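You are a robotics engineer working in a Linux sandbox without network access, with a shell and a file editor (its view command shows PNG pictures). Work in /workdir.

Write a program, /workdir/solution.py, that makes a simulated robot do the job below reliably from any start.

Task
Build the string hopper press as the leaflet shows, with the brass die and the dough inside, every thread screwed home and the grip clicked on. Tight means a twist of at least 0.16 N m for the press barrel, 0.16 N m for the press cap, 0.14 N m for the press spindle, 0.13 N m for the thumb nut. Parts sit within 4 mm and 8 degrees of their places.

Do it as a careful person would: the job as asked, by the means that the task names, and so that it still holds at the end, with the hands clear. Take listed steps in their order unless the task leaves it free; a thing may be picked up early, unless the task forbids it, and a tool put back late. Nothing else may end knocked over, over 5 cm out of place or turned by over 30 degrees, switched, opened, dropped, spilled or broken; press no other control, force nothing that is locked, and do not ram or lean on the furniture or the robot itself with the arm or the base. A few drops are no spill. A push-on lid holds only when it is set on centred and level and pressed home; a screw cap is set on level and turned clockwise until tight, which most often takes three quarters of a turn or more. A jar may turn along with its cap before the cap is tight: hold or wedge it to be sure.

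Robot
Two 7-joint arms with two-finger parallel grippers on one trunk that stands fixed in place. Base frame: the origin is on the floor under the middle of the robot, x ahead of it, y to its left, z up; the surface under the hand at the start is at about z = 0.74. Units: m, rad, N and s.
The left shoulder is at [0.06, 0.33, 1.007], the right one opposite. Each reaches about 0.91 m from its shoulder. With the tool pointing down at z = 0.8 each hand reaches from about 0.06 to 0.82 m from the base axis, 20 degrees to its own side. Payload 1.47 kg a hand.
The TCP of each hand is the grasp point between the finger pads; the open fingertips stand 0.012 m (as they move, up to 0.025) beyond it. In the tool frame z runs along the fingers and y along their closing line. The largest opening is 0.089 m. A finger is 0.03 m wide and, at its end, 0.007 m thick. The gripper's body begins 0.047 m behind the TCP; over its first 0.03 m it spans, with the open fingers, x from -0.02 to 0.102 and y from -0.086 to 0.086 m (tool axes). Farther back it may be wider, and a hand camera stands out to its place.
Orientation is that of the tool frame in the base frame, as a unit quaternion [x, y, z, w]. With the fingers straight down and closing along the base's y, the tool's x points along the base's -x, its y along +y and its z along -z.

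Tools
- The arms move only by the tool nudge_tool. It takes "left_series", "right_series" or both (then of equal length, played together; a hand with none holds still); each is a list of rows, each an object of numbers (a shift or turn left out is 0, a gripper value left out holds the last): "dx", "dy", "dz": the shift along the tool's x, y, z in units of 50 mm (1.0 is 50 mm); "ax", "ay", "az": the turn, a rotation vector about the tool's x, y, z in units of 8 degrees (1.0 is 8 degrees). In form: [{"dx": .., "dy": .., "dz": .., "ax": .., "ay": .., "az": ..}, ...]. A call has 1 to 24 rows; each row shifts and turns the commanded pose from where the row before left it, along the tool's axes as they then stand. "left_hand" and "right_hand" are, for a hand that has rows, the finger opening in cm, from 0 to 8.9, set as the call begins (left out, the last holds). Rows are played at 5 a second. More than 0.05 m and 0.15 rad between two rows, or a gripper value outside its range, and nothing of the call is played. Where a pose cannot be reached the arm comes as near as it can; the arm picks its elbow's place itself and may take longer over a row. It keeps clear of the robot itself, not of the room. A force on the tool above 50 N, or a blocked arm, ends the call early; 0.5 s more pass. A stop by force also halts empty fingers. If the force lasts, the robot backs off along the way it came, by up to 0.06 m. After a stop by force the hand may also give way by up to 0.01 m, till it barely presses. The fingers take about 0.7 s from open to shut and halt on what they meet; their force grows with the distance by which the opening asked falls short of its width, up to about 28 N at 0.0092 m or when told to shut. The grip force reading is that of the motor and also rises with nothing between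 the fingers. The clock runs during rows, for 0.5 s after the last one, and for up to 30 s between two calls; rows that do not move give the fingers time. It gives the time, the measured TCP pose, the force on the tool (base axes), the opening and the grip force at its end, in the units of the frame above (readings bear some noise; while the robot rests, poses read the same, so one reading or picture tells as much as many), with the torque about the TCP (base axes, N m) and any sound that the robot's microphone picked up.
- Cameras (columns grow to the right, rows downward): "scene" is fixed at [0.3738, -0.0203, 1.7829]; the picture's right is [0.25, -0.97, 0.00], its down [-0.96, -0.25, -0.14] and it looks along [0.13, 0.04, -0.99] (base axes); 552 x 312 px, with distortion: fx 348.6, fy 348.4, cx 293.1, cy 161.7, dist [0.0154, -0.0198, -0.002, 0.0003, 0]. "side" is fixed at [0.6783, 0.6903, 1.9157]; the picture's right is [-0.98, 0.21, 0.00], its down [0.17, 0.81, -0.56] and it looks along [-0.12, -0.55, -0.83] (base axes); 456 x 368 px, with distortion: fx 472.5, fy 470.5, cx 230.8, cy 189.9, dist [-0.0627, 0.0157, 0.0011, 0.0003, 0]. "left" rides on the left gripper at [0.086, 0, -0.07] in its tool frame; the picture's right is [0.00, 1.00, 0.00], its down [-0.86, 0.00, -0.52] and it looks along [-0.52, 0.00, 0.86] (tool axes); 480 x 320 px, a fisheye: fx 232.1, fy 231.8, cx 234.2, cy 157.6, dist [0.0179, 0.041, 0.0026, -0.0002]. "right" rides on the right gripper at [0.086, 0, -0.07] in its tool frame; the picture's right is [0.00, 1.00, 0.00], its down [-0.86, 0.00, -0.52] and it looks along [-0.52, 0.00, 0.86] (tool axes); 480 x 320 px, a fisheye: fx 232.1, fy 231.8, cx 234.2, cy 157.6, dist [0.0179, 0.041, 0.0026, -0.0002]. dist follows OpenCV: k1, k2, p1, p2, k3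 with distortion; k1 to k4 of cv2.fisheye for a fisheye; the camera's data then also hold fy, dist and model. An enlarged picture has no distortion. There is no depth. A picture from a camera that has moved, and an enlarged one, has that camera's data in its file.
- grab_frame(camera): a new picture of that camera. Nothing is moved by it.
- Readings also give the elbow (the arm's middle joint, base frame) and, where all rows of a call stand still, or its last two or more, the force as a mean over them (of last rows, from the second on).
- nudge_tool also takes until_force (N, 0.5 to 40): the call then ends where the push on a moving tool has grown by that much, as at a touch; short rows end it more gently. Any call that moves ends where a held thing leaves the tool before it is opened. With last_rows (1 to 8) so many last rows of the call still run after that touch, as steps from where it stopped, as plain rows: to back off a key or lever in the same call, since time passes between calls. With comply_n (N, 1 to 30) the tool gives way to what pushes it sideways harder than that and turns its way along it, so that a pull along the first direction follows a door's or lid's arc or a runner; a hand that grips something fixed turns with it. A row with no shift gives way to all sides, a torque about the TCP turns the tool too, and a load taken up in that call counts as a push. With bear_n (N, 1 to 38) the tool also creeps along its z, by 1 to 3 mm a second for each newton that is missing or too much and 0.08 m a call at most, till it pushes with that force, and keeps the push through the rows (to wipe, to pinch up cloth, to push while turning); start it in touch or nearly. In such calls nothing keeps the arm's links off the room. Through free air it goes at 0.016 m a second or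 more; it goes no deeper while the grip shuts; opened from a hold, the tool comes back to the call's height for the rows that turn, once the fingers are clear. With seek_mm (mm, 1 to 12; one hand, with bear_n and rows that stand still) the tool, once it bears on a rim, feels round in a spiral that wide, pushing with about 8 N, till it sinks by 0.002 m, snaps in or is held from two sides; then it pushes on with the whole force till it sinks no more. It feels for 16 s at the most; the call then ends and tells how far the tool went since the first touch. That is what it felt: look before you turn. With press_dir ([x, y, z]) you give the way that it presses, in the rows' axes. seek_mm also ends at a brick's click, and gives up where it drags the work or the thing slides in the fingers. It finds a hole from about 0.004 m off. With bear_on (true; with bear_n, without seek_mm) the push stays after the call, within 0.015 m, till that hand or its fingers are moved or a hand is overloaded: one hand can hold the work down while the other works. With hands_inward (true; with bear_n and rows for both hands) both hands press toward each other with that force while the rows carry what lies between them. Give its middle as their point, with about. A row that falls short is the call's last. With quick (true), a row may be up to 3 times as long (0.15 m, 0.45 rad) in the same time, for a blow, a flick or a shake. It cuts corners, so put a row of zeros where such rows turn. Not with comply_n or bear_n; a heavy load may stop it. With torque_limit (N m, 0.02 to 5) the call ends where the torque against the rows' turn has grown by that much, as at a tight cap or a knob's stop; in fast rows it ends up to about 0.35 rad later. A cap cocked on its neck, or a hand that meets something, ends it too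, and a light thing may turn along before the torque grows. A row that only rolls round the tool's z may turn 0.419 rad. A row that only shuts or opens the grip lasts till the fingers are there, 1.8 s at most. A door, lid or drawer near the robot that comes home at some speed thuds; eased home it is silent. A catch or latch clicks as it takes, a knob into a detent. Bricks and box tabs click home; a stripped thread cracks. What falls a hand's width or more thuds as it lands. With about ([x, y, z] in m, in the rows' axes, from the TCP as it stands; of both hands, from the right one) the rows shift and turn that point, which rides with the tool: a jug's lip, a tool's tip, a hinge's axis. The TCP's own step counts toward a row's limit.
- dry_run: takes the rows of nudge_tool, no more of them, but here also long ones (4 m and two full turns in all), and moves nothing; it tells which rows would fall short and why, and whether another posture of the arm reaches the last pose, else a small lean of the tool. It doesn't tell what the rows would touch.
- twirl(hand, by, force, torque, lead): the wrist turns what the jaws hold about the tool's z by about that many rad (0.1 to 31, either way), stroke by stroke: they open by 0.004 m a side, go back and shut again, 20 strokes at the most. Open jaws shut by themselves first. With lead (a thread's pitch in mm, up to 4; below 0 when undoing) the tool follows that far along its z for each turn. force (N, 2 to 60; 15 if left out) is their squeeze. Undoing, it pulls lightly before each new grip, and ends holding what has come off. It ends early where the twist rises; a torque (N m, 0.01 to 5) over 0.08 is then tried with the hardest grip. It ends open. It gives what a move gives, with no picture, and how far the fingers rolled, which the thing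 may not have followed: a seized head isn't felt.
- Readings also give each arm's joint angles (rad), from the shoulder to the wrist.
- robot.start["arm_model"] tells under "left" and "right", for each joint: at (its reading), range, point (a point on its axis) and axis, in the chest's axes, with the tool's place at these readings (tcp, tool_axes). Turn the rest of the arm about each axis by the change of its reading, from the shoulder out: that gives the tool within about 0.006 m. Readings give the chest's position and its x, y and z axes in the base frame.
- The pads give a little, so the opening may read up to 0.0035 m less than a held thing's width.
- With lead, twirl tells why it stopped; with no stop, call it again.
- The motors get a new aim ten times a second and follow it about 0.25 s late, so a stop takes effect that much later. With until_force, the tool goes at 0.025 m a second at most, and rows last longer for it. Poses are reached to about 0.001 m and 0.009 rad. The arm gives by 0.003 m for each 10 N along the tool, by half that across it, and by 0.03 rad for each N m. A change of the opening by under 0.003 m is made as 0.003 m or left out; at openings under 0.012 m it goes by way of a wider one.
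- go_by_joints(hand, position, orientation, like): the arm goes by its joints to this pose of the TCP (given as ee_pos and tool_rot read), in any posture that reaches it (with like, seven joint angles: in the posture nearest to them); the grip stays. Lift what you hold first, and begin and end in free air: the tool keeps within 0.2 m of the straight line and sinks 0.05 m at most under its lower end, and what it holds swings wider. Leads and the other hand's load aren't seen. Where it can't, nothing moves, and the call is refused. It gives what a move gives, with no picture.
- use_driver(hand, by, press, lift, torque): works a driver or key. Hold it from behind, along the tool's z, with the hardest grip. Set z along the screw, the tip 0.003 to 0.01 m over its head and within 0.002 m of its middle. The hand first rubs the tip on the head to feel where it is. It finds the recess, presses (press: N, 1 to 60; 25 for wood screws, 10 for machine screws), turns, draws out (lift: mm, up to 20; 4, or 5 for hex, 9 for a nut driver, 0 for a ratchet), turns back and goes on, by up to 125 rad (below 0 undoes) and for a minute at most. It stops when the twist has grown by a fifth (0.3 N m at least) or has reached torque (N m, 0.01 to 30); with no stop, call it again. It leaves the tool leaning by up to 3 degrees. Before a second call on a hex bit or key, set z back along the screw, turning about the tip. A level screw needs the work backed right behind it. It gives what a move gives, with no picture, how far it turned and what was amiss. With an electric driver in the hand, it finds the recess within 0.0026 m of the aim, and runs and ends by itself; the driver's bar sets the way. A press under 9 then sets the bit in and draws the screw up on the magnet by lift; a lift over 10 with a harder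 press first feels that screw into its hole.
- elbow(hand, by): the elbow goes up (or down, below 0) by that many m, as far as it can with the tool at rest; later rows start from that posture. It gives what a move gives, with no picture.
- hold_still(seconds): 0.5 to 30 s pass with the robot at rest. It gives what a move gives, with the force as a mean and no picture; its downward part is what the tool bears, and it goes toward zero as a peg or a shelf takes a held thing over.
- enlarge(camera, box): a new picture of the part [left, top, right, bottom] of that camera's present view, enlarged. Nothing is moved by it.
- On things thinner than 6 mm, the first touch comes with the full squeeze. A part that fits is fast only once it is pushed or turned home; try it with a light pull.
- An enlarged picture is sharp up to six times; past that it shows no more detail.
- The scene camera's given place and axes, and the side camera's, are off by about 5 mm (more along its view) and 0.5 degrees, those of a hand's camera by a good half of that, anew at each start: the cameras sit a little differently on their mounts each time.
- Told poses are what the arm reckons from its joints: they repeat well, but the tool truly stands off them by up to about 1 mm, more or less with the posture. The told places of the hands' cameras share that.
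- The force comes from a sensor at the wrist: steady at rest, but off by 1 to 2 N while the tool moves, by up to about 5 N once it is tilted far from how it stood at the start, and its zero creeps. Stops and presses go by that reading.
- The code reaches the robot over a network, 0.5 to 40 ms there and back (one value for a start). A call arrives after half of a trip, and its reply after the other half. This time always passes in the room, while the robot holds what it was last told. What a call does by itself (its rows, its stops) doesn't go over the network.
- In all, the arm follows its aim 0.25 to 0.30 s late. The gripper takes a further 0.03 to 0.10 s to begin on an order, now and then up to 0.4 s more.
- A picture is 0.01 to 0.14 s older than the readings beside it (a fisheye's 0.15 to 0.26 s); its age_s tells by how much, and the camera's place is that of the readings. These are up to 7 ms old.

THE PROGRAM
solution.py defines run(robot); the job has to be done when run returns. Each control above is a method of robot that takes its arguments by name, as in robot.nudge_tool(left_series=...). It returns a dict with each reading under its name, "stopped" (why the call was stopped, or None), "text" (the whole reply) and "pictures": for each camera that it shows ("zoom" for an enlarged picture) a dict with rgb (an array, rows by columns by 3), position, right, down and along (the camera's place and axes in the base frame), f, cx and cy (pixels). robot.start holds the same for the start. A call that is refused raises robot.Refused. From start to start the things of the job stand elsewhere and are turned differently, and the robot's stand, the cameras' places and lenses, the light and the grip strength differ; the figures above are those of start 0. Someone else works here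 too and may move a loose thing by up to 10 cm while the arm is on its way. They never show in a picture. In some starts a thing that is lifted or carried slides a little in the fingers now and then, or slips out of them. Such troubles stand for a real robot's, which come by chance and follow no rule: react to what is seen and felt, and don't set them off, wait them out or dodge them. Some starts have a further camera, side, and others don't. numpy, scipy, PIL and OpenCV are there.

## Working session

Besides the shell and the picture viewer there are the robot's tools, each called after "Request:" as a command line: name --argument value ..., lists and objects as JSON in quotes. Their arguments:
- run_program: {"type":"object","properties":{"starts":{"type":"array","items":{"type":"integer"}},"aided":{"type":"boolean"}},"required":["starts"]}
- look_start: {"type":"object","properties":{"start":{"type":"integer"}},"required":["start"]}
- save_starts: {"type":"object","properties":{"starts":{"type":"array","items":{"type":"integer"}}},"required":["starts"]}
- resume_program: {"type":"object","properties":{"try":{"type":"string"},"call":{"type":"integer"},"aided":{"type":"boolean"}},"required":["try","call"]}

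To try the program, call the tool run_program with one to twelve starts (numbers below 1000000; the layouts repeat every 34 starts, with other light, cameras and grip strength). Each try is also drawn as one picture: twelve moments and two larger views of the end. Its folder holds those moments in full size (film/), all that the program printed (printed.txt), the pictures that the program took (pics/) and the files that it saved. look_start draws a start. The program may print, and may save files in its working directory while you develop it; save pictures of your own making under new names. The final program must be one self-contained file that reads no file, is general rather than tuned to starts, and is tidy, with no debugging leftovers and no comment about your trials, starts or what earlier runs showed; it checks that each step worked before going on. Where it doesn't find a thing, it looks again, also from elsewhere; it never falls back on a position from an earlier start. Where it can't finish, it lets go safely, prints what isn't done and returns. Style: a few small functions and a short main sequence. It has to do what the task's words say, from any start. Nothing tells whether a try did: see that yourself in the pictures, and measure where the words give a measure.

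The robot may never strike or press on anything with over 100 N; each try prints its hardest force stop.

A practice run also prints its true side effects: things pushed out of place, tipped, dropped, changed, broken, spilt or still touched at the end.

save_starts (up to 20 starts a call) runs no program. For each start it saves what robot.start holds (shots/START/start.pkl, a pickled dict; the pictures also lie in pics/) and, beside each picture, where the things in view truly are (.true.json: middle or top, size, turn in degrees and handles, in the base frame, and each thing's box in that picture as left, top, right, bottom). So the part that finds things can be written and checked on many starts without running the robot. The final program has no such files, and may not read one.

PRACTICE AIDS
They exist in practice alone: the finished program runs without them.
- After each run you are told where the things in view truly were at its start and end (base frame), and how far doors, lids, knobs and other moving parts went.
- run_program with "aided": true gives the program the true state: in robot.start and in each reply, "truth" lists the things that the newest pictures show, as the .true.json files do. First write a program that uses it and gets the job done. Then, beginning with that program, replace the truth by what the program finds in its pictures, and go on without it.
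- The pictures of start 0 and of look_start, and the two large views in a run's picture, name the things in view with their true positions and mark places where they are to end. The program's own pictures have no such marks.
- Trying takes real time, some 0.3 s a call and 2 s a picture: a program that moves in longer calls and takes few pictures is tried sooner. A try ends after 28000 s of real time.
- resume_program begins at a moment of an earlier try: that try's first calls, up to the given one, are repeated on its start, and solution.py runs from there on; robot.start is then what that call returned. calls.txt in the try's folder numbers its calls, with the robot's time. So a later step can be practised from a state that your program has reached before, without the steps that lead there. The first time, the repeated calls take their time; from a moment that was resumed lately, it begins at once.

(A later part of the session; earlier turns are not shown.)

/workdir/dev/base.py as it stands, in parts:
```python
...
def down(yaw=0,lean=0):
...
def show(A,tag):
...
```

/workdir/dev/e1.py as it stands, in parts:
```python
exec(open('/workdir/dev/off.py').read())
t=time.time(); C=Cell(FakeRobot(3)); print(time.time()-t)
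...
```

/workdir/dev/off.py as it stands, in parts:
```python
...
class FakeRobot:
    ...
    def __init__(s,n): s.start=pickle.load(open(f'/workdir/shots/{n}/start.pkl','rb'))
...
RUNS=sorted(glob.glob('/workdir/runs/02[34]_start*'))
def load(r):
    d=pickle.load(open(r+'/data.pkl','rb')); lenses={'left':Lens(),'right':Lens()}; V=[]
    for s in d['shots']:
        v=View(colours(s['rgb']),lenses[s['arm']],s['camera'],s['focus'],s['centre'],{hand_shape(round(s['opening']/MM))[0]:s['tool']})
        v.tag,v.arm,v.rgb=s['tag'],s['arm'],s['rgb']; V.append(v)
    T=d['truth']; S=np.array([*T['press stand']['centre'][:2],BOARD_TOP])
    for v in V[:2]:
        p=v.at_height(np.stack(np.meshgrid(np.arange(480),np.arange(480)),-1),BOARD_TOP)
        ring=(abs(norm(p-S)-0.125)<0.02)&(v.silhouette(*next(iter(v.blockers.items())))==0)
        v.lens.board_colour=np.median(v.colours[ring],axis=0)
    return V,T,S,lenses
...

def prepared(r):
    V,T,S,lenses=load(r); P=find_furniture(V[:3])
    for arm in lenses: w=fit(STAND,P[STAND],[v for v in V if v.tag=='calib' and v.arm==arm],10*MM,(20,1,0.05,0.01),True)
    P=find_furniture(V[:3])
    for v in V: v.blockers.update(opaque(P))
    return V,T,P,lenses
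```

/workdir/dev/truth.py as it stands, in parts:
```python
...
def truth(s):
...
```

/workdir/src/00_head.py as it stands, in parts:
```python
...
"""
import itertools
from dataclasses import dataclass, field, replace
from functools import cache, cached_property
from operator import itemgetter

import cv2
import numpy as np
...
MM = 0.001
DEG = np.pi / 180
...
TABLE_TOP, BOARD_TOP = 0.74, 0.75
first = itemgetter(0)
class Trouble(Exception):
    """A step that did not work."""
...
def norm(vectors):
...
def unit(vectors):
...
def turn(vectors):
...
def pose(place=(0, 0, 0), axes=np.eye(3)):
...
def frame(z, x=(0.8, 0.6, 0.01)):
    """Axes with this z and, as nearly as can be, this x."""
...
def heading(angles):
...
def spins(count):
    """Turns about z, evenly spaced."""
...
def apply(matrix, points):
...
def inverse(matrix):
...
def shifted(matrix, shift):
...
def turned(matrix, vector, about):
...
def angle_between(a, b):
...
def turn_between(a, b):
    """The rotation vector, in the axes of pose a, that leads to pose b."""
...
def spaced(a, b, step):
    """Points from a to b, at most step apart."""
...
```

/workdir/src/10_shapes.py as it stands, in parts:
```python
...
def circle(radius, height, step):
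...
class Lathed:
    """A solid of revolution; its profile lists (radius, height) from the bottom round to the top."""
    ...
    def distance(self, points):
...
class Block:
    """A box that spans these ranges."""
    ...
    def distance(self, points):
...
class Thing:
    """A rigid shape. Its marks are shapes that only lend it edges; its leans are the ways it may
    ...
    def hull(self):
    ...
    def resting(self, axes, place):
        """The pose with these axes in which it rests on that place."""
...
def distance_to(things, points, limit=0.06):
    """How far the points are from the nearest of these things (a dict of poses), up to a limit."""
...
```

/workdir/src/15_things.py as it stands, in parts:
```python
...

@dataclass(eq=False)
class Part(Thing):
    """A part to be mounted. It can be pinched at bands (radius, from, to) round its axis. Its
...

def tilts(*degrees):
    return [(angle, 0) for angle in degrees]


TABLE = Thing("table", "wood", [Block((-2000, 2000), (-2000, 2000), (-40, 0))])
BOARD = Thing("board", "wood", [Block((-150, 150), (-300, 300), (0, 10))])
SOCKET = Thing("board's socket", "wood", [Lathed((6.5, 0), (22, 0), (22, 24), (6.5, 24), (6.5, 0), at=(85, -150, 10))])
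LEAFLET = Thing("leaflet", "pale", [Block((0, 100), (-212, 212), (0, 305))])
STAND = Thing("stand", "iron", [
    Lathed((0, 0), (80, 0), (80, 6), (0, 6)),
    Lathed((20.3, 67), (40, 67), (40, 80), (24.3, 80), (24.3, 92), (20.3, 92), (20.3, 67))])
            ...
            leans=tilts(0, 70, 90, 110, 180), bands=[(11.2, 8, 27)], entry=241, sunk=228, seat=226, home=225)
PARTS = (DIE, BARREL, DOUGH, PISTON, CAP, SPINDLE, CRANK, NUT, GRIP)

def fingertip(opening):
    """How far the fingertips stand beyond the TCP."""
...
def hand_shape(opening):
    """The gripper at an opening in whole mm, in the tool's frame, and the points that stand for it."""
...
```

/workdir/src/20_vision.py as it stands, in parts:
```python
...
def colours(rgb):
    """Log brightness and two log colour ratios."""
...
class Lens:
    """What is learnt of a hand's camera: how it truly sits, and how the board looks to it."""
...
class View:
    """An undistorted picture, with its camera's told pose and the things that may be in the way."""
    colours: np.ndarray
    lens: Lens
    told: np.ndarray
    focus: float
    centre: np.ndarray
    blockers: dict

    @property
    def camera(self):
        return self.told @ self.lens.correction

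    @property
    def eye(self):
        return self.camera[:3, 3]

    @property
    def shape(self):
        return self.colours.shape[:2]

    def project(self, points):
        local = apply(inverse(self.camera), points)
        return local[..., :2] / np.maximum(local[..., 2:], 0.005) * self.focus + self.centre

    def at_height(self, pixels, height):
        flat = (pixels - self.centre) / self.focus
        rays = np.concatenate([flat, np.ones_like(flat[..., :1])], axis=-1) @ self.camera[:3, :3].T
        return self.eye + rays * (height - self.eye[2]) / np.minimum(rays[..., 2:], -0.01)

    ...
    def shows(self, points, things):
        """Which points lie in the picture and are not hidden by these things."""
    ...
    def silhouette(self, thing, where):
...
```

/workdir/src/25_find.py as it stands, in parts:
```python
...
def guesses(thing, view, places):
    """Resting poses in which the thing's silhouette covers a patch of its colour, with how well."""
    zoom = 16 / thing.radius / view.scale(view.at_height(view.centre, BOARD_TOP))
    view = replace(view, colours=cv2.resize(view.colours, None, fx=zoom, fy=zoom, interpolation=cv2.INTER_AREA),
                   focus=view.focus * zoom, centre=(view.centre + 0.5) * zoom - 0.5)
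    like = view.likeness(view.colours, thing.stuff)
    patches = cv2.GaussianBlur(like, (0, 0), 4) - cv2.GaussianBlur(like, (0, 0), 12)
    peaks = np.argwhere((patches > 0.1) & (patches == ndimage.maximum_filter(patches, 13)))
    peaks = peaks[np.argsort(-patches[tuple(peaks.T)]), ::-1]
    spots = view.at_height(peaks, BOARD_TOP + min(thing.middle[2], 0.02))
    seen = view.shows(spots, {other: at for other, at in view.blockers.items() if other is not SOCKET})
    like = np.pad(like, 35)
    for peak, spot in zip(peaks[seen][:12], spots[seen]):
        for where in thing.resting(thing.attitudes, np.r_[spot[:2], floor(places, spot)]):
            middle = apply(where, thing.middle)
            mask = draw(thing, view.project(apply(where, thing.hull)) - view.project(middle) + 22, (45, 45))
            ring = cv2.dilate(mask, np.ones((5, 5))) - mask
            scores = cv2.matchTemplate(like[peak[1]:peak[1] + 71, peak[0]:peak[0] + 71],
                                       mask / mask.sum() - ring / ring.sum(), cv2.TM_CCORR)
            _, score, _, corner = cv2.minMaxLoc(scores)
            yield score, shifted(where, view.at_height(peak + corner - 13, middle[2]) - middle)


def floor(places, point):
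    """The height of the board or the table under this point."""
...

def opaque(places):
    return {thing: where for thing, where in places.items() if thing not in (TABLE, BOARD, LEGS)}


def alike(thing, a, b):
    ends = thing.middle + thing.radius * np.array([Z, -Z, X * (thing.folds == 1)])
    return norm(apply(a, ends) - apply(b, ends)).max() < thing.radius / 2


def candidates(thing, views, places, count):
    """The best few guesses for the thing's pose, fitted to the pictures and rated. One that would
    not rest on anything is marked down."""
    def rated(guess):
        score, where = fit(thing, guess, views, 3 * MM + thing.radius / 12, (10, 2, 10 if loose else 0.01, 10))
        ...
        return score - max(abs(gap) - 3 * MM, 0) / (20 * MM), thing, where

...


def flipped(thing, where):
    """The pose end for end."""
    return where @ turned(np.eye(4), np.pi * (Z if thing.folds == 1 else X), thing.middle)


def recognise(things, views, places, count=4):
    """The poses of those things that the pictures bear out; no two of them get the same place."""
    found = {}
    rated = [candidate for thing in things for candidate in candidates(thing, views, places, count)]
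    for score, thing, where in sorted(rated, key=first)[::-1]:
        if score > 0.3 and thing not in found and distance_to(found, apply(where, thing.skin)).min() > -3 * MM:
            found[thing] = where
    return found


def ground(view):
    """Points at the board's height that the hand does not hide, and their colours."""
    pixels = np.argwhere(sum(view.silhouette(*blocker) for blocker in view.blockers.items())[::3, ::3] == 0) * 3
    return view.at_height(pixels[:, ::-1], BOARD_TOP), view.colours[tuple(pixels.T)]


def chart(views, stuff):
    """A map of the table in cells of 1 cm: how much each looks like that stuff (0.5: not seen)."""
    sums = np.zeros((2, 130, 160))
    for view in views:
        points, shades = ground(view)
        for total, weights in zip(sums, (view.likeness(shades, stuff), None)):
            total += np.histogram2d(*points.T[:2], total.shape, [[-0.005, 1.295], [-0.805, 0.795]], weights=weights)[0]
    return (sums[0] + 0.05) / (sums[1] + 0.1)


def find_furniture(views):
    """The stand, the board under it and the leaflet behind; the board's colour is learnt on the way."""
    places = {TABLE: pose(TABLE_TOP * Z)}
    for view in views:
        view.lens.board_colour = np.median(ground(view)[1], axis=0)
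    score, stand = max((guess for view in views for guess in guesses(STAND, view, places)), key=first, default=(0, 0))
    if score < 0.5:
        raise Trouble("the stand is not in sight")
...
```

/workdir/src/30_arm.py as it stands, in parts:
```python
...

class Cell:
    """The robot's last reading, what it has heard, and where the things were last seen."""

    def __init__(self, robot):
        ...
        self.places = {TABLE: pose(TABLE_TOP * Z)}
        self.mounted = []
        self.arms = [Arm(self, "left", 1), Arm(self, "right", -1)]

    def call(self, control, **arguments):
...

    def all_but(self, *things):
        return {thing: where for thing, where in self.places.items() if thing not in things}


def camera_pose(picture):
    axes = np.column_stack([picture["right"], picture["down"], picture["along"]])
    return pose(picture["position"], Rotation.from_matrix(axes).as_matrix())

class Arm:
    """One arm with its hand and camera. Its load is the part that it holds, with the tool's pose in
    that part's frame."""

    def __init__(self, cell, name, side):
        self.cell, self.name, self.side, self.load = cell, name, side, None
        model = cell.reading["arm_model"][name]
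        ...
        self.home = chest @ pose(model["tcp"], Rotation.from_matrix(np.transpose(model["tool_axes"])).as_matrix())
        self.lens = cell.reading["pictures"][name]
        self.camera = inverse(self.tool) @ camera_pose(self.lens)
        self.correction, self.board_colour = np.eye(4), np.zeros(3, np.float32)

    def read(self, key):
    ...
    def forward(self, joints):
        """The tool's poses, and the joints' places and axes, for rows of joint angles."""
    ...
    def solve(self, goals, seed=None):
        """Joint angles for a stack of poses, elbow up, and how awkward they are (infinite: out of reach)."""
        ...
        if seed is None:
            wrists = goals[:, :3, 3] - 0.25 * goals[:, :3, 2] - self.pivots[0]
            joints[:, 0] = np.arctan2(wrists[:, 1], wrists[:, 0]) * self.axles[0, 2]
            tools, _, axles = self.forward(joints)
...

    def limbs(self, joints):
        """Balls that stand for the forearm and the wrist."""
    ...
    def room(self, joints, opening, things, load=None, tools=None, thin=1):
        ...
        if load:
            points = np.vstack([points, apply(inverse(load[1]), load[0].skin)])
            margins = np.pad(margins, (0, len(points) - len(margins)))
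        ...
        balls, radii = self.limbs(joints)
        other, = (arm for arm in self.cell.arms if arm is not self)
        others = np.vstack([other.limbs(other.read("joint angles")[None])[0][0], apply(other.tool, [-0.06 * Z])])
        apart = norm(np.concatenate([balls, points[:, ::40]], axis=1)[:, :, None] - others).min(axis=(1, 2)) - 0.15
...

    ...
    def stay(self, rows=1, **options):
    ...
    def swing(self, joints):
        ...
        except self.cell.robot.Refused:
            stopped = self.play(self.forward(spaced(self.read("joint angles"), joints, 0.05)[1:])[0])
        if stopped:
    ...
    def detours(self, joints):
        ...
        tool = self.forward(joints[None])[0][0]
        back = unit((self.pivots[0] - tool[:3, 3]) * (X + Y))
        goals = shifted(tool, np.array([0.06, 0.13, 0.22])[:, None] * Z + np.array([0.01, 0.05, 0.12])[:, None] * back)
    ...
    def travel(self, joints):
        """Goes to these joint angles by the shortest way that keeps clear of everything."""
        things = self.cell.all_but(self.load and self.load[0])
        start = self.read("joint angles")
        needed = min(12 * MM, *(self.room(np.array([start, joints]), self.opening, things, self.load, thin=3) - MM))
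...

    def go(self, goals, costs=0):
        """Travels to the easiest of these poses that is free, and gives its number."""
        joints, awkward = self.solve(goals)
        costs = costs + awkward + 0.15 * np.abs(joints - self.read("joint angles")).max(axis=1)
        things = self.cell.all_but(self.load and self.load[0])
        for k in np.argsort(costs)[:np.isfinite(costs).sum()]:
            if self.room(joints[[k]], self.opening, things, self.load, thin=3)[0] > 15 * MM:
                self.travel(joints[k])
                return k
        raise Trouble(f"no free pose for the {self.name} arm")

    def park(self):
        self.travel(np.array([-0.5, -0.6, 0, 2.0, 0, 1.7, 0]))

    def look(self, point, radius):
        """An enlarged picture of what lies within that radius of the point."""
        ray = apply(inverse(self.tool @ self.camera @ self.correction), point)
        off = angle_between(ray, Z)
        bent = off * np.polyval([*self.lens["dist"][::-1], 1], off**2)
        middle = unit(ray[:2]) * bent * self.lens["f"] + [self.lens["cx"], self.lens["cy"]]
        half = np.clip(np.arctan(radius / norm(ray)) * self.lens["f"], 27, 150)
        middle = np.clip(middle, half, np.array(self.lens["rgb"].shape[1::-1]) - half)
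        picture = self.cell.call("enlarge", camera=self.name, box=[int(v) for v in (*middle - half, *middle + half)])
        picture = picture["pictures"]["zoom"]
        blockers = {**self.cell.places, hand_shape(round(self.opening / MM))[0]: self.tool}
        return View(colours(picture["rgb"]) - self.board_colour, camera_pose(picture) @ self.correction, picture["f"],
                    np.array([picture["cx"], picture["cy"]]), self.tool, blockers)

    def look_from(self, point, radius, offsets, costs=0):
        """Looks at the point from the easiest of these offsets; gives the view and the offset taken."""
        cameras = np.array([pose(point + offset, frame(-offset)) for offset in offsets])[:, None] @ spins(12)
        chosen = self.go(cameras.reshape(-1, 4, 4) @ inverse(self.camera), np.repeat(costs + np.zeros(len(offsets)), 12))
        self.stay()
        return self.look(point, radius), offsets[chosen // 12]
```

```bash
cd /workdir; python - <<'E'
def rep(a,b):
    global s
    assert a in s,a
    s=s.replace(a,b)
s=open('/workdir/src/15_things.py').read()
a=s.index("@dataclass(eq=False)\nclass Part"); b=s.index("def tilts")
s=s[:a]+'''class Band(NamedTuple):
    """A cylinder at which a part can be pinched; it may stand off the part's origin along x, and be
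    pinched along x instead of y."""
    radius: float
    low: float
    high: float
    x: float = 0
    lengthwise: bool = False


@dataclass(eq=False)
class Part(Thing):
    """A part that goes onto another. Its underside meets the press at the height entry over the stand's
    foot, is lowered in the fingers to sunk, comes to rest at seat and ends at home. Meanwhile the
    fingers have to stay above its own height free. A thread is done up with so much twist (N m)."""
    bands: list = ()
    onto: Thing = None
    entry: float = 0
    sunk: float = 0
    seat: float = 0
    home: float = 0
    free: float = -4
    pitch: float = 0
    twist: float = 0


'''+s[b:]
a=s.index("STAND = Thing"); b=s.index("PARTS = (")
s=s[:a]+'''STAND = Part("stand", "iron", [
    Lathed((0, 0), (80, 0), (80, 6.3), (0, 6.3)),
    Lathed((20.3, 67), (40, 67), (40, 80), (24.3, 80), (24.3, 92), (20.3, 92), (20.3, 67))],
    bands=[Band(24.3, 80, 92)])
LEGS = Thing("stand's legs", "iron", [Lathed((0, 6), (75, 6), (75, 48), (46, 77), (0, 77))])
STAR_DIE = Thing("star die", "pale", [Lathed((0, 0), (19, 0), (19, 6.3), (23.7, 6.3), (23.7, 14), (0, 14))])

DIE = Part("brass die", "brass", STAR_DIE.solids,
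           leans=tilts(0, 25, 50, 90, 155, 180), bands=[Band(23.8, 6.3, 14), Band(19, 0, 6)],
           onto=STAND, entry=92, sunk=86, seat=86, home=86, free=6)
BARREL = Part("barrel", "brass", [
    Lathed((24.6, 0), (28.5, 0), (28.5, 18.8), (24.4, 25.2), (24.4, 85), (21.2, 85), (21.2, 20), (24.6, 20), (24.6, 0))],
    leans=tilts(0, 94, 180), bands=[Band(24.4, 26, 85), Band(28.6, 0, 18)],
    onto=DIE, entry=100, sunk=84.5, seat=84.5, home=80, pitch=1.5, twist=0.23)
DOUGH = Part("dough", "pale", [Lathed((0, 0), (17, 0), (19.8, 3), (19.8, 41), (17, 44), (0, 44))],
             leans=tilts(0, 20, 90), bands=[Band(19.8, 3, 41)],
             onto=BARREL, entry=165, sunk=145, seat=100, home=100, free=20)
PISTON = Part("piston", "brass", [Lathed((0, 0), (20.5, 0), (20.5, 5.7), (6.9, 5.7), (6.9, 19.4), (0, 19.4))],
              leans=tilts(0, 25, 50, 133, 180), bands=[Band(7, 6, 19.4), Band(20.5, 0, 5.7)],
              onto=BARREL, entry=165, sunk=157, seat=144, home=144, free=8)
CAP = Part("cap", "brass", [
    Lathed((24.6, 0), (28, 0), (28, 17), (13.4, 17), (12, 19.8), (12, 33.6), (5.1, 33.6), (5.1, 12), (24.6, 12), (24.6, 0))],
    leans=tilts(0, 25, 45, 90, 135, 180), bands=[Band(11.8, 19.5, 33), Band(28.6, 0, 17)],
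    onto=BARREL, entry=165, sunk=159, seat=159, home=153, pitch=2, twist=0.23)
SPINDLE = Part("spindle", "pale", [
    Lathed((0, 1), (5.7, 1), (5.7, 40), (11.8, 40), (11.8, 52), (0, 52)), Block((-4.5, 4.5), (-4.5, 4.5), (52, 63.3)),
    Lathed((0, 63.3), (2.7, 63.3), (2.7, 74.3), (0, 74.3))],
    leans=tilts(80, 66, 105, 0), folds=4, bands=[Band(12.2, 40, 52), Band(5.7, 1, 40)],
    onto=CAP, entry=187, sunk=177, seat=177, home=165, free=10, pitch=3, twist=0.21)
PIN = 58
CRANK = Part("crank", "brass", [
    Lathed((0, 0), (10.4, 0), (10.4, 12), (0, 12)), Block((9, 50), (-5.2, 5.2), (0, 8)),
    Lathed((0, 0), (9.4, 0), (9.4, 8), (3.8, 8), (3.8, 23), (0, 23), at=(PIN, 0, 0))],
    marks=[Block((-5.2, 5.2), (-5.2, 5.2), (11, 12))],
    leans=[*tilts(0, 25, -25, 45, -45, 90, -90), (0, 15), (0, -15), (0, 35), (0, -35), (180, -12)], folds=1,
    bands=[Band(10.4, 0, 12), Band(38.9, 0, 8, x=28.5, lengthwise=True)],
    onto=SPINDLE, entry=240.5, sunk=217, seat=217, home=217, free=0)
NUT = Part("thumb nut", "brass", [
    Lathed((0, 10), (3.2, 10), (3.2, 0.3), (10, 0.3), (10.8, 2), (10.8, 11.5), (7.6, 17.3), (0, 17.3))],
    leans=tilts(0, 25, 90, 155, 180), bands=[Band(10.8, 1, 11.5)],
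    onto=SPINDLE, entry=240.5, sunk=235, seat=235, home=229, pitch=1, twist=0.19)
GRIP = Part("grip", "red", [Lathed((0, 16), (4.2, 16), (4.2, 1), (9.4, 1), (10.4, 7), (11.1, 25.4), (9.3, 33), (0, 33))],
            leans=tilts(0, 70, 88, 110, 180), bands=[Band(11.2, 8, 27)],
            onto=CRANK, entry=241, sunk=228, seat=226, home=225, free=0)
'''+s[b:]
open('/workdir/src/15_things.py','w').write(s)

s=open('/workdir/src/00_head.py').read()
rep("import itertools\n","import itertools\nimport re\n")
rep("from operator import itemgetter\n","from operator import itemgetter\nfrom typing import NamedTuple\n")
open('/workdir/src/00_head.py','w').write(s)

s=open('/workdir/src/25_find.py').read()
a=s.index("def candidates"); b=s.index("def ground")
s=s[:a]+'''def flipped(thing, where):
    """The pose end for end."""
    return where @ turned(np.eye(4), np.pi * (Z if thing.folds == 1 else X), thing.middle)


def candidates(thing, views, places, count, expected=()):
    """The expected poses of the thing and the best few guesses, fitted to the pictures and rated. One
    that would float, or stick in another thing, is marked down."""
    def rated(guess):
        score, where = fit(thing, guess, views, 3 * MM + thing.radius / 12, (10, 2, 10 if tumbles else 0.01, 15))
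        gaps = distance_to(others, apply(where, thing.skin))
        return score - max(gaps.min() - 3 * MM, 0) / (20 * MM) - np.mean(gaps < -2.5 * MM), thing, where

    others = {other: at for other, at in places.items() if other not in (thing, LEGS)}
    chosen, tumbles = list(expected), len(thing.leans) > 1
    guessed = [guess for view in views if count for guess in guesses(thing, view, places)]
    for score, where in sorted(guessed, key=first)[::-1]:
        if len(chosen) < count + len(expected) and score > 0.25 and not any(alike(thing, where, c) for c in chosen):
            chosen.append(where)
    found = [rated(where) for where in chosen]
    if found and tumbles:
        found.append(rated(flipped(thing, max(found, key=first)[2])))
    if found and thing.folds == 4:
        found += [rated(where) for where in max(found, key=first)[2] @ spins(16)[1:4]]
    return found


def recognise(things, views, places):
    """The poses of those things that the pictures bear out; no two of them get the same place."""
    found = {}
    rated = [candidate for thing in things for candidate in candidates(thing, views, places, 4)]
    for score, thing, where in sorted(rated, key=first)[::-1]:
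        if score > 0.6 and thing not in found and distance_to(found, apply(where, thing.skin)).min() > -3 * MM:
            found[thing] = where
    return found


'''+s[b:]
rep("view.shows(spots, {other: at for other, at in view.blockers.items() if other is not SOCKET})","view.shows(spots, {other: at for other, at in view.blockers.items() if other not in (thing, SOCKET)})")
a=s.index("def ground"); b=s.index("def chart")
s=s[:a]+'''def ground(view):
    """Points at the board's height that the hand does not hide, and their colours."""
    pixels = np.argwhere(view.silhouette(*view.hand)[::3, ::3] == 0) * 3
    return view.at_height(pixels[:, ::-1], BOARD_TOP), view.colours[tuple(pixels.T)]


'''+s[b:]
a=s.index("def find_furniture")
s=s[:a]+'''def spots_of(views, stuff, size):
    """Where (x, y) there are patches of that stuff of at least that size in cm."""
    return np.argwhere(ndimage.binary_opening(chart(views, stuff) > 0.6, np.ones((size, size)))) / 100 - [0, 0.8]


def find_stand(views):
    """The stand's pose. The board's colour is learnt from round it."""
    for view in views:
        view.lens.board_colour = np.median(ground(view)[1], axis=0)
    score, stand = max((guess for view in views for guess in guesses(STAND, view, {})), key=first, default=(0, None))
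    if score < 0.4:
        raise Trouble("the stand is not in sight")
    for lens in {view.lens for view in views}:
        points, shades = map(np.vstack, zip(*(ground(view) for view in views if view.lens is lens)))
        offsets = np.abs(points - stand[:3, 3])
        lens.board_colour = np.median(shades[(norm(offsets) > 0.09) & (offsets < [0.09, 0.25, 1]).all(axis=1)], axis=0)
    return fit(STAND, stand, views, 0.015, (30, 0.01, 0.01, 0.01))[1]


def find_furniture(views):
    """The table, the board on it, the leaflet behind that, and any cloth."""
    wood = ndimage.uniform_filter(chart(views, "wood"), (31, 61))
    middle = np.array(np.unravel_index(wood.argmax(), wood.shape)) / 100 - [0, 0.8]
    _, board = fit(BOARD, pose([*middle, TABLE_TOP]), views, 0.03, (30, 0.01, 0.01, 10))
    places = {TABLE: pose(TABLE_TOP * Z), BOARD: board, SOCKET: board}
    paper = spots_of(views, "pale", 5)
    paper = paper[(paper[:, 0] > middle[0] + 0.15) & (np.abs(paper[:, 1] - middle[1]) < 0.35)]
    if not len(paper):
        raise Trouble("the leaflet is not in sight")
    foot = paper[paper[:, 0] < paper[:, 0].min() + 0.05]
    leaflet = pose([foot[:, 0].min(), (foot[:, 1].min() + foot[:, 1].max()) / 2, TABLE_TOP], turn(Y * 31 * DEG))
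    places[LEAFLET] = fit(LEAFLET, leaflet, views, 0.03, (30, 0.01, 0.01, 3))[1]
    cloth = spots_of(views, "cloth", 2) / MM
    if len(cloth):
        spans = np.percentile(cloth, [2, 98], axis=0).T + [-15, 15]
        places[Thing("napkin", "cloth", [Block(*spans, (0, 45))])] = places[TABLE]
    return places
'''
open('/workdir/src/25_find.py','w').write(s)

s=open('/workdir/src/20_vision.py').read()
rep('''    """An undistorted picture, with its camera's told pose and the things that may be in the way."""''','''    """An undistorted picture, with its camera's told pose, the hand's shape and pose, and the places
    of the other things that may be in the way."""''')
rep('''    centre: np.ndarray
    blockers: dict
''','''    centre: np.ndarray
    hand: tuple
    places: dict

    @property
    def blockers(self):
        return dict([self.hand, *(item for item in self.places.items() if item[0] not in (TABLE, BOARD, LEGS))])
''')
rep('''                   "wood":''','''                   "cloth": (-0.5 - red) / 0.2,
                   "wood":''')
open('/workdir/src/20_vision.py','w').write(s)
s=open('/workdir/src/25_find.py').read()
a=s.index("def opaque"); b=s.index("def alike")
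s=s[:a]+s[b:]
open('/workdir/src/25_find.py','w').write(s)

s=open('/workdir/src/30_arm.py').read()
rep('''    """The robot's last reading, what it has heard, and where the things were last seen."""''','''    """The robot's last reading, what it has heard, where the things were last seen, and which of them
    belong to the press by now."""''')
rep('''        self.mounted = []
''','''        self.mounted = [STAND, LEGS]
        self.chance = np.random.default_rng(0)
''')
rep('''    def all_but(self, *things):
        return {thing: where for thing, where in self.places.items() if thing not in things}
''','''    def all_but(self, *things):
        return {thing: where for thing, where in self.places.items() if thing not in things}

    def arms_for(self, point):
        """Both arms, the nearer one first."""
        return sorted(self.arms, key=lambda arm: norm(arm.shoulder - point))
''')
rep("def __init__(self, cell, name, side):\n        self.cell, self.name, self.side, self.load = cell, name, side, None","def __init__(self, cell, name):\n        self.cell, self.name, self.load = cell, name, None")
rep('''[Arm(self, "left", 1), Arm(self, "right", -1)]''','''[Arm(self, "left"), Arm(self, "right")]''')
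rep('''        self.lens = cell.reading["pictures"][name]
        self.camera = inverse(self.tool) @ camera_pose(self.lens)
        self.correction, self.board_colour = np.eye(4), np.zeros(3, np.float32)
''','''        self.shoulder = self.pivots[1]
        self.fisheye, self.lens = cell.reading["pictures"][name], Lens()
        self.camera = inverse(self.tool) @ camera_pose(self.fisheye)

    @property
    def other(self):
        return next(arm for arm in self.cell.arms if arm is not self)
''')
rep("- self.pivots[0]\n","- self.shoulder\n"); rep("unit((self.pivots[0] - tool","unit((self.shoulder - tool")
rep('''        other, = (arm for arm in self.cell.arms if arm is not self)
        others = np.vstack([other.limbs(other.read("joint angles")[None])[0][0], apply(other.tool, [-0.06 * Z])])''','''        others = np.vstack([self.other.limbs(self.other.joints[None])[0][0], apply(self.other.tool, -0.06 * Z)])''')
rep('''    @property
    def opening(self):
        return float(self.read("gripper_width"))
''','''    @property
    def opening(self):
        return float(self.read("gripper_width"))

    @property
    def joints(self):
        return self.read("joint angles")

    @property
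    def held(self):
        """The load's pose."""
        return self.tool @ inverse(self.load.grip)
''')
s=s.replace('self.read("joint angles"),','self.joints,').replace('start = self.read("joint angles")','start = self.joints').replace('joints - self.read("joint angles")','joints - self.joints')
rep("apply(inverse(load[1]), load[0].skin)","apply(inverse(load.grip), load.part.skin)")
rep('''        things = self.cell.all_but(self.load and self.load[0])
        start =''','''        things = self.cell.places
        start =''')
a=s.index("    def go(self")
s=s[:a]+'''    def go(self, goals, costs=0):
        """Travels to the easiest of these poses that is free, and gives its number."""
        self.other.park()
        joints, awkward = self.solve(goals)
        costs = costs + awkward + 0.15 * np.abs(joints - self.joints).max(axis=1)
        for k in np.argsort(costs)[:np.isfinite(costs).sum()]:
            if self.room(joints[[k]], self.opening, self.cell.places, self.load, thin=3)[0] > 15 * MM:
                self.travel(joints[k])
                return k
        raise Trouble(f"no free pose for the {self.name} arm")

    def park(self):
        if np.abs(self.joints - PARKED).max() > 0.3:
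            self.travel(PARKED)

    def look(self, point, radius):
        """An enlarged picture of what lies within that radius of the point."""
        ray = apply(inverse(self.tool @ self.camera @ self.lens.correction), point)
        off, fisheye = angle_between(ray, Z), self.fisheye
        bent = off * np.polyval([*fisheye["dist"][::-1], 1], off**2)
        middle = unit(ray[:2]) * bent * fisheye["f"] + [fisheye["cx"], fisheye["cy"]]
        half = np.clip(np.arctan(radius / norm(ray)) * fisheye["f"], 27, 150)
        middle = np.clip(middle, half, np.array(fisheye["rgb"].shape[1::-1]) - half)
        reply = self.cell.call("enlarge", camera=self.name, box=[int(v) for v in (*middle - half, *middle + half)])
        picture = reply["pictures"]["zoom"]
        return View(colours(picture["rgb"]), self.lens, camera_pose(picture), picture["f"],
                    np.array([picture["cx"], picture["cy"]]), (hand_shape(round(self.opening / MM))[0], self.tool),
                    {**self.cell.places, self.load.part: self.held} if self.load else self.cell.places)

    def look_from(self, point, radius, offsets, costs=0):
        """Looks at the point from the easiest of these offsets, with the hand wide open."""
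        cameras = np.array([pose(point + offset, frame(-offset)) for offset in offsets])[:, None] @ spins(12)
        self.go(cameras.reshape(-1, 4, 4) @ inverse(self.camera), np.repeat(costs + np.zeros(len(offsets)), 12))
        self.stay(opening=WIDE)
        return self.look(point, radius)
'''
rep('''class Cell:''','''PARKED = np.array([-0.5, -0.6, 0, 2.0, 0, 1.7, 0])
WIDE = 0.088


class Hold(NamedTuple):
    """A way to hold a part: the tool's pose in the part's frame, the width that is pinched, and the
    opening with which the fingers come and go."""
    part: Part
    grip: np.ndarray
    width: float
    opening: float


class Cell:''')
rep('''    """One arm with its hand and camera. Its load is the part that it holds, with the tool's pose in
    that part's frame."""''','''    """One arm with its hand, the hand's camera, and its load (a Hold) if it has one."""''')
open('/workdir/src/30_arm.py','w').write(s)
E
cat > src/40_plan.py <<'E'


# ---------------------------------------------------------------- choosing how to hold a part

STANDOFF, LIFT = 0.05, 0.05


def backed(tools, distance):
    return tools @ pose(-distance * Z)


@cache
def pinches(part, band):
    """Tool poses, in the part's frame, that pinch it at this band, and how insecure each is."""
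    tip = fingertip(2 * band.radius * MM)
    line = spaced((band.x, 0, band.low), (band.x, 0, band.high), 0.5) * MM
    centre = pose(line.mean(axis=0), turn(Z * 90 * DEG * band.lengthwise))
    slants = pose(axes=turn(np.arange(-180, 180, 15)[:, None] * DEG * Y) @ frame(-Z, X))
    offsets = np.array(list(itertools.product(np.arange(-28, 29, 4), [0], np.arange(-20, 24, 1.0)))) * MM
    grips = (centre @ slants[:, None] @ pose(offsets - tip * Z)).reshape(-1, 4, 4)
    local = apply(inverse(grips), line)
    depth = tip - local[..., 2]
    touching = (np.abs(local[..., 0]) < 14 * MM) & (depth > 0) & (depth < 26 * MM)
    length, deepest = touching.sum(axis=1) * 0.5 * MM + 1e-9, (depth * touching).max(axis=1) + 1e-9
    contact = touching @ line * 0.5 * MM / length[:, None]
    aside = np.abs(np.sum(local[..., 0] * touching, axis=1)) * 0.5 * MM / length
    costs = (5 * MM / length)**2 + (5 * MM / deepest)**2 + norm(contact - part.middle) / 0.05 + aside / 0.025
    grips, costs = grips[costs < 4.5], costs[costs < 4.5]
    hand = hand_shape(round(2 * band.radius + 3))[0]
    free = np.min([hand.distance(apply(inverse(backed(grips, back * MM)), part.skin)).min(axis=1)
                   for back in (0, 10, 20)], axis=0) > 1.1 * MM
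    turns = centre @ spins(2 if part.folds == 1 else 24) @ inverse(centre)
    return (turns[:, None] @ grips[free]).reshape(-1, 4, 4), np.tile(costs[free], len(turns))


def awkwardness(arm, tools):
    """Roughly how hard each of many poses is to reach."""
    keys = np.round(tools[:, :3] * [20, 20, 20, 40]).reshape(-1, 12)
    _, samples, kinds = np.unique(keys, axis=0, return_index=True, return_inverse=True)
    return arm.solve(tools[samples])[1][kinds]


def choose(arm, tools, costs, width, opening, things):
    """The cost and number of the pose to which the open hand can best come, there to shut to this
    width and lift. The cost is infinite if there is none."""
    order = np.flatnonzero(np.isfinite(costs))
    order = order[distance_to(things, apply(tools[order], hand_shape(round(width / MM))[0].hull), 2 * MM).min(axis=1) > MM]
    bounds = costs[order] + awkwardness(arm, tools[order])
    order, bounds, best = order[np.argsort(bounds)], np.sort(bounds), (np.inf, None)
    for start in range(0, min(np.isfinite(bounds).sum(), 6000), 60):
        if bounds[start] > best[0] - 0.3:
            break
        chunk = order[start:start + 60]
        joints, awkward = arm.solve(tools[chunk])
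        for aloof in (backed(tools[chunk], STANDOFF), shifted(tools[chunk], LIFT * Z)):
            awkward = np.maximum(awkward, arm.solve(aloof, joints)[1])
        room = np.min([arm.room(joints, gape, things, tools=poses) for gape, poses in (
            (width, tools[chunk]), (opening, tools[chunk]), (opening, backed(tools[chunk], 0.015)),
            (opening, backed(tools[chunk], STANDOFF)), (width, shifted(tools[chunk], 0.02 * Z)))], axis=0)
        totals = costs[chunk] + awkward + np.where(room > MM, (2 * MM / np.maximum(room, MM))**2, np.inf)
        best = min(best, (totals.min(), chunk[totals.argmin()]), key=first)
    return best


def lean_costs(tools, most):
    lean = angle_between(tools[..., :3, 2], -Z)
    return np.where(lean < most * DEG, (lean / (45 * DEG))**2, np.inf)


def seat(cell, part, height):
    """The pose of the part on the press, with its underside at that height in mm."""
    below = cell.places[part.onto]
    spot = apply(below, np.array([PIN, 0, 20]) * MM) if part is GRIP else below[:3, 3]
    return pose([*spot[:2], cell.places[STAND][2, 3] + height * MM], frame(Z, below[:3, 0]))


def seats(cell, part):
    """The turns in which the part can be set on, and what speaks against each."""
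    poses = seat(cell, part, part.sunk) @ spins(4 if part is CRANK else 12)
    return poses, (1 + poses[:, 0, 0]) * (part is CRANK)


def mounting_costs(part, grips, width):
    """How hard it is to set the part on with these grips; the camera has to look down on it."""
    lowest = apply(grips, hand_shape(round(width / MM))[0].hull[:32])[..., 2].min(axis=-1)
    sight = angle_between(grips[..., :3, :3] @ [-0.77, 0, 0.63], -Z)
    return np.where((lowest > (part.free + 1.2) * MM) & (sight < 70 * DEG), lean_costs(grips, 77), np.inf)


def onward_costs(arm, part, grips, width):
    """What it takes to mount the part from these grips, or else to set it down more nearly upright."""
    costs = mounting_costs(part, grips, width)
    direct = np.isfinite(costs)
    poses, against = seats(arm.cell, part)
    reach = awkwardness(arm, (poses[:, None] @ grips[direct]).reshape(-1, 4, 4)).reshape(len(poses), -1)
    costs[direct] += np.min(reach + against[:, None], axis=0)
    return np.minimum(costs, 6 + 2 * angle_between(grips[:, :3, 2], -Z))


def plan_hold(arm, part):
    """The cost of the best way to pick the part up, and that way."""
    where, best = arm.cell.places[part], (np.inf, None)
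    level = np.eye(4) if part.folds == 1 else inverse(where) @ pose(where[:3, 3], frame(where[:3, 2], Z + 0.01 * X))
    for (gap, tight), (rank, band) in itertools.product(((12, 0), (7, 2.5)), enumerate(part.bands)):
        width = 2 * band.radius * MM
        grips, costs = pinches(part, band)
        grips = level @ grips
        costs = costs + lean_costs(where @ grips, 62) + 1.5 * rank + tight
        grips, costs = grips[costs < best[0]], costs[costs < best[0]]
        if part is not STAND:
            costs = costs + onward_costs(arm, part, grips, width)
        opening = min(width + gap * MM, WIDE)
        cost, k = choose(arm, where @ grips, np.where(costs < best[0], costs, np.inf), width, opening, arm.cell.all_but(part))
        if cost < best[0]:
            best = cost, Hold(part, grips[k], width, opening)
    return best


def plan_seat(arm):
    """The pose in which to set the load on the press, if it can be as it is held."""
    part, grip, width, opening = arm.load
    poses, against = seats(arm.cell, part)
    ways = against + mounting_costs(replace(part, free=part.free - 2), grip, width)
    cost, k = choose(arm, shifted(poses @ grip, 2 * MM * Z), ways, width, opening, arm.cell.places)
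    return poses[k] if np.isfinite(cost) else None


def free_spot(arm, radius):
    """A level place near the hand with room round it."""
    places = arm.cell.places
    spots = np.array(list(itertools.product(np.arange(0.3, 0.7, 0.02), np.arange(-0.45, 0.45, 0.02), [BOARD_TOP])))
    heights = np.array([[floor(places, spot + offset) for offset in circle(radius + 0.015, 0, radius)] for spot in spots])
    crowding = np.maximum(radius + 0.07 - distance_to(arm.cell.all_but(TABLE, BOARD), spots + 0.01 * Z, 0.2), 0)
    costs = (np.ptp(heights, axis=1) * 200 + crowding * 20 + norm(spots - arm.tool[:3, 3])
             + 2 * np.abs(norm((spots - arm.shoulder) * (X + Y)) - 0.45))
    return np.r_[spots[costs.argmin(), :2], heights[costs.argmin()].max()]


def plan_rest(arm):
    """The pose in which to set the load down: as near to its best way of resting as can be."""
    part, grip, width, opening = arm.load
    slants = pose(axes=turn(np.arange(-75, 76, 5)[:, None] * DEG * Y) @ frame(-Z, X))
    axes = (spins(12)[:, None] @ slants @ inverse(grip)).reshape(-1, 4, 4)[:, :3, :3]
    tilt = angle_between(axes[:, :, 2], Z) / DEG
    rests = np.abs(np.array(part.leans)[:, 0])
    costs = np.abs(tilt - rests[0]) / 12 + np.abs(tilt[:, None] - rests).min(axis=1) / 5
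    drops = np.array([0, 3, 6, 10])[:, None]
    poses = shifted(part.resting(axes, free_spot(arm, part.radius)), drops[..., None] * MM * Z).reshape(-1, 4, 4)
    costs = (costs + drops / 3).ravel() + lean_costs(poses @ grip, 77) / 2
    cost, k = choose(arm, poses @ grip, costs, width, opening, arm.cell.places)
    if np.isinf(cost):
        raise Trouble(f"no place to set the {part.name} down")
    return poses[k]
E
cat > src/50_job.py <<'E'


# ---------------------------------------------------------------- looking

SURVEYS = ([(0.67, 0.28), (0.67, -0.28), (0.67, 0)], [(0.76, -0.13), (0.76, 0.13)],
           [(0.42, 0.3), (0.42, 0), (0.42, -0.3)], [(0.62, -0.55), (0.62, 0.55)])
SURE = {"brass": 0.55, "pale": 0.36, "red": 0.42, "iron": 0.6}


def overviews(cell, spots):
    """Pictures from high above these places on the table."""
    points = [np.array([*spot, BOARD_TOP]) for spot in spots]
    offsets = np.array([[0, 0, 0.45], [-0.08, 0, 0.44], [-0.16, 0, 0.42]])
    return [cell.arms_for(point - MM * Y)[0].look_from(point, 0.27, offsets, np.array([0, 2, 4])) for point in points]


def calibrate(arm):
    """Learns how the hand's camera sits, from pictures of the stand with the wrist turned five ways."""
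    neck, views = apply(arm.cell.places[STAND], 0.092 * Z), []
    out = unit((neck - arm.shoulder) * (X + Y))
    for roll, height, back, least in ((-110, 0.06, 0, 0), (0, 0.06, 0, 0), (110, 0.06, 0, 0),
                                      (0, 0.15, 0.05, 0), (0, 0.08, 0, 25)):
        leans = least + np.arange(0, 48, 12)
        axes = turn(np.cross(out, Z) * leans[:, None] * DEG) @ frame(-Z, turn(Z * roll * DEG) @ out)
        arm.go(pose(neck + height * Z - back * out, axes), leans / 10)
        arm.stay(opening=WIDE)
        views.append(arm.look(neck, 0.05))
    arm.lens.correction = np.eye(4)
    score, where = fit(STAND, arm.cell.places[STAND], views, 0.012, (20, 1, 0.05, 0.01), calibrate=True)
    if score < SURE["iron"]:
        raise Trouble("the stand is not where it was")
    move_press(arm.cell, where)


def move_press(cell, stand):
    shift = stand[:3, 3] - cell.places[STAND][:3, 3]
    cell.places.update({thing: shifted(cell.places[thing], shift) for thing in cell.mounted})


def find_loose_things(cell, views):
    """Finds all that is not yet on the press, from further viewpoints as long as something is missing."""
    loose = [thing for thing in (*PARTS, STAR_DIE) if thing not in cell.mounted]
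    for thing in loose:
        cell.places.pop(thing, None)
    for spots in SURVEYS:
        missing = [thing for thing in loose if thing not in cell.places]
        if missing:
            views = views if spots is SURVEYS[0] else overviews(cell, spots)
            cell.places.update(recognise(missing, views, cell.places))


def set_up(cell):
    """Finds everything, and has both cameras calibrated."""
    cell.places = {TABLE: pose(TABLE_TOP * Z)}
    views = overviews(cell, SURVEYS[0])
    cell.places[STAND] = cell.places[LEGS] = find_stand(views)
    cell.places.update(find_furniture(views))
    for arm in cell.arms[::-1]:
        calibrate(arm)
    cell.places[BOARD] = cell.places[SOCKET] = fit(BOARD, cell.places[BOARD], views, 0.01, (30, 0.01, 0.01, 10))[1]
    find_loose_things(cell, views)


def survey(cell):
    """Finds the press and the loose things anew."""
    views = overviews(cell, SURVEYS[0])
    stand = find_stand(views)
    if norm((stand - cell.places[STAND])[:2, 3]) > 5 * MM:
        move_press(cell, stand)
    find_loose_things(cell, views)


def close_views(arm, thing):
    """Two pictures of the thing from near by, each aslant to its axis."""
    where = arm.cell.places[thing]
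    middle, upper = apply(where, thing.middle), apply(where, thing.skin)
    upper = upper[np.argsort(-upper[:, 2])[:len(upper) // 3:3]]
    tilts_, turns = np.meshgrid(np.array([25, 38, 50]) * DEG, np.arange(12) * 30 * DEG)
    offsets = 0.23 * (heading(turns.ravel()) * np.sin(tilts_).reshape(-1, 1) + Z * np.cos(tilts_).reshape(-1, 1))
    rays = upper[:, None] + offsets[:, None, None] * np.geomspace(0.02, 0.8, 20)[:, None]
    hidden = np.mean(distance_to(arm.cell.all_but(thing), rays, MM).min(axis=2) < 0, axis=1)
    slant = np.arccos(np.abs(unit(offsets) @ where[:3, 2]))
    costs = np.abs(slant - 38 * DEG) / (25 * DEG) + 6 * hidden + 0.4 * arm.cell.chance.random(len(offsets))
    one = arm.look_from(middle, thing.radius + 0.02, offsets, costs)
    return [one, arm.look_from(middle, thing.radius + 0.02, offsets,
                               costs + 3 * (angle_between(offsets, one.eye - middle) < 45 * DEG))]


def inspect(arm, thing):
    """Measures the thing's pose from near by, and that of its loose neighbours."""
    cell, views = arm.cell, close_views(arm, thing)
    where = cell.places[thing]
    on_press = thing is STAND or where[2, 3] > BOARD_TOP + 0.08
    expected = [where, *(shifted(where, rise * MM * Z) for rise in (6, 13) if on_press and thing is not STAND)]
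    score, _, where = max(candidates(thing, views, cell.places, 0 if on_press else 5, expected), key=first)
    if score < SURE[thing.stuff]:
        raise Trouble(f"the {thing.name} is not where it was")
    if thing is DOUGH and where[:3, 2] @ (unit(arm.shoulder - where[:3, 3]) * (X + Y) / 2 + Z) < 0:
        where = flipped(thing, where)
    cell.places[thing] = where
    for other in (*PARTS, STAR_DIE):
        at = cell.places.get(other)
        if at is not None and other not in (thing, *cell.mounted) and norm((at - where)[:3, 3]) < 0.1 and not on_press:
            score, at = fit(other, at, views, 5 * MM, (3, 1, 3, 3))
            if score > SURE[other.stuff] + 0.15:
                cell.places[other] = at


def is_at(cell, part, height, within):
    """Whether the part was seen upright on the press at that height, within so many mm."""
    where = cell.places[part]
    off = where[:3, 3] - seat(cell, part, height)[:3, 3]
    tilt = angle_between(where[:3, 2], Z) / DEG
    return norm(off[:2]) < 3.5 * MM and abs(off[2]) < within * MM and tilt < (13 if part.radius < 0.02 or part is CRANK else 7)


def measure_load(arm):
    """Finds how the part sits in the fingers."""
    part, held = arm.load.part, arm.held
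    views = [arm.look(apply(held, part.middle), part.radius + 0.012)]
    score, where = fit(part, held, views, 4 * MM, (2, 2, 5, 5))
    if score < SURE[part.stuff] + 0.15:
        slid = [shifted(turned(held, arm.tool[:3, 1] * angle * DEG, arm.tool[:3, 3]), -drop * MM * Z)
                for angle in (-24, -12, 0, 12, 24) for drop in (0, 6)]
        better, there = max((fit(part, guess, views, 5 * MM, (3, 3, 5, 5)) for guess in slid), key=first)
        score, where = (better, there) if better > score + 0.08 else (score, where)
    if score < SURE[part.stuff] - 0.15:
        raise Trouble(f"the {part.name} is not in the fingers as it was")
    arm.load = arm.load._replace(grip=inverse(where) @ arm.tool)


def measure_press(arm, part):
    """Measures, from where the hand is, the part onto which this one goes."""
    cell, below = arm.cell, part.onto
    view = arm.look(seat(cell, part, part.sunk)[:3, 3], 0.045)
    score, where = fit(below, cell.places[below], [view], 4 * MM, (3, 0.3, 0.01, 1))
    if score < SURE[below.stuff] - 0.15:
        raise Trouble(f"the {below.name} is not where it was")
    cell.places[below] = where


# ---------------------------------------------------------------- handling

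def come_to(arm, tool):
    """Travels to a pose that has been planned as free."""
    arm.other.park()
    joints, awkward = arm.solve(tool[None])
    if np.isinf(awkward[0]):
        raise Trouble(f"out of the {arm.name} arm's reach")
    arm.travel(joints[0])


def approach(arm, hold):
    """Brings the open fingers round the part, after a last look at it."""
    part, places = hold.part, arm.cell.places
    arm.stay(opening=hold.opening)
    come_to(arm, backed(places[part] @ hold.grip, STANDOFF))
    arm.stay()
    view = arm.look(apply(places[part], part.middle), part.radius + 0.012)
    score, places[part] = fit(part, places[part], [view], 3 * MM, (2, 0.3, 0.5, 1))
    if score < SURE[part.stuff] - 0.15:
        raise Trouble(f"the {part.name} is not where it was")
    goal = places[part] @ hold.grip
    arm.line(backed(goal, STANDOFF - 0.01))
    if arm.line(goal, step=0.005, until_force=5) and norm((arm.tool - goal)[:3, 3]) > 2.5 * MM:
        raise Trouble(f"the fingers met something beside the {part.name}")


def grasp(arm, hold):
    """Takes hold of the part; the dough gently."""
    approach(arm, hold)
    soft = hold.part is DOUGH
    arm.stay(2, opening=hold.width - 4.6 * MM if soft else 0)
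    if arm.read("grip_force") < 1 if soft else not -4.5 * MM < arm.opening - hold.width < 2.5 * MM:
        arm.stay(opening=hold.opening)
        raise Trouble(f"the fingers missed the {hold.part.name}")
    arm.load = hold._replace(grip=inverse(arm.cell.places.pop(hold.part)) @ arm.tool)


def release(arm):
    """Lets go of the load and backs off."""
    hold, arm.cell.places[arm.load.part] = arm.load, arm.held
    arm.load = None
    arm.stay(2, opening=hold.opening)
    arm.line(backed(arm.tool, STANDOFF), step=0.015)


def pick(cell, part):
    """Lifts the part with the arm that can do so best, and gives that arm."""
    near, far = cell.arms_for(cell.places[part][:3, 3])
    far.park()
    arm, (cost, hold) = near, plan_hold(near, part)
    if cost > 14:
        near.park()
        inspect(far, part)
        arm, (cost, hold) = min((near, (cost, hold)), (far, plan_hold(far, part)), key=lambda way: way[1][0])
    if hold is None:
        raise Trouble(f"no way to take hold of the {part.name}")
    grasp(arm, hold)
    if part is not STAND:
        arm.line(shifted(arm.tool, LIFT * Z), step=0.012)
    return arm


def set_down(arm):
    """Puts the load on a free spot, turned as far toward upright as the wrist allows."""
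    goal = plan_rest(arm) @ arm.load.grip
    come_to(arm, shifted(goal, LIFT * Z))
    arm.line(shifted(goal, 0.012 * Z), step=0.012)
    arm.line(shifted(goal, -2 * MM * Z), step=0.004, until_force=3.5)
    release(arm)


def lower(arm, goal):
    """Lowers the load into its place, feeling round for it if it meets the rim. Tells whether it sank."""
    part = arm.load.part
    for _ in range(3):
        height = arm.held[2, 3] - goal[2, 3]
        arm.line(shifted(arm.tool, -(height + (part.sunk == part.seat) * 2 * MM) * Z), step=0.004, until_force=3.5)
        if arm.held[2, 3] - goal[2, 3] < 2.6 * MM:
            return True
        if part is DOUGH or not arm.stay(3, bear_n=8, seek_mm=4, press_dir=(-Z @ arm.tool[:3, :3]).tolist()):
            return False
    return arm.held[2, 3] - goal[2, 3] < 2.6 * MM


def set_on(arm, goal):
    """Sets the load on the press, near the goal. Beside the press, both are measured from the one camera."""
    cell, part = arm.cell, arm.load.part
    rise = (part.entry - part.sunk) * MM
    for twist in (0, 4, -4, 0):
        tool = goal @ arm.load.grip
        aside = -(tool[:3, :3] @ [0.86, 0, 0.52]) * (X + Y)
        arm.go(shifted(tool, np.array([0.05, 0.03, 0.05, 0])[:, None] * aside + (rise + np.array([0.025, 0.025, 0.05, 0.05]))[:, None] * Z),
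               np.arange(4))
        arm.stay()
        measure_load(arm)
        measure_press(arm, part)
        poses = seats(cell, part)[0]
        goal = poses[(poses[:, :3, 0] @ arm.held[:3, 0]).argmax()]
        goal = pose(goal[:3, 3], goal[:3, :3] @ turn(Z * twist * DEG) if part is CRANK else frame(Z, arm.held[:3, 0]))
        for height in (rise + 0.02, rise + 6 * MM, rise + 4 * MM):
            arm.line(shifted(goal @ arm.load.grip, height * Z), step=0.012)
        if lower(arm, goal):
            release(arm)
            cell.places[part] = shifted(goal, (part.seat - part.sunk) * MM * Z)
            return
        arm.line(shifted(arm.tool, (rise + 0.02) * Z), step=0.012)
    raise Trouble(f"the {part.name} does not go on")


def bring_near(cell):
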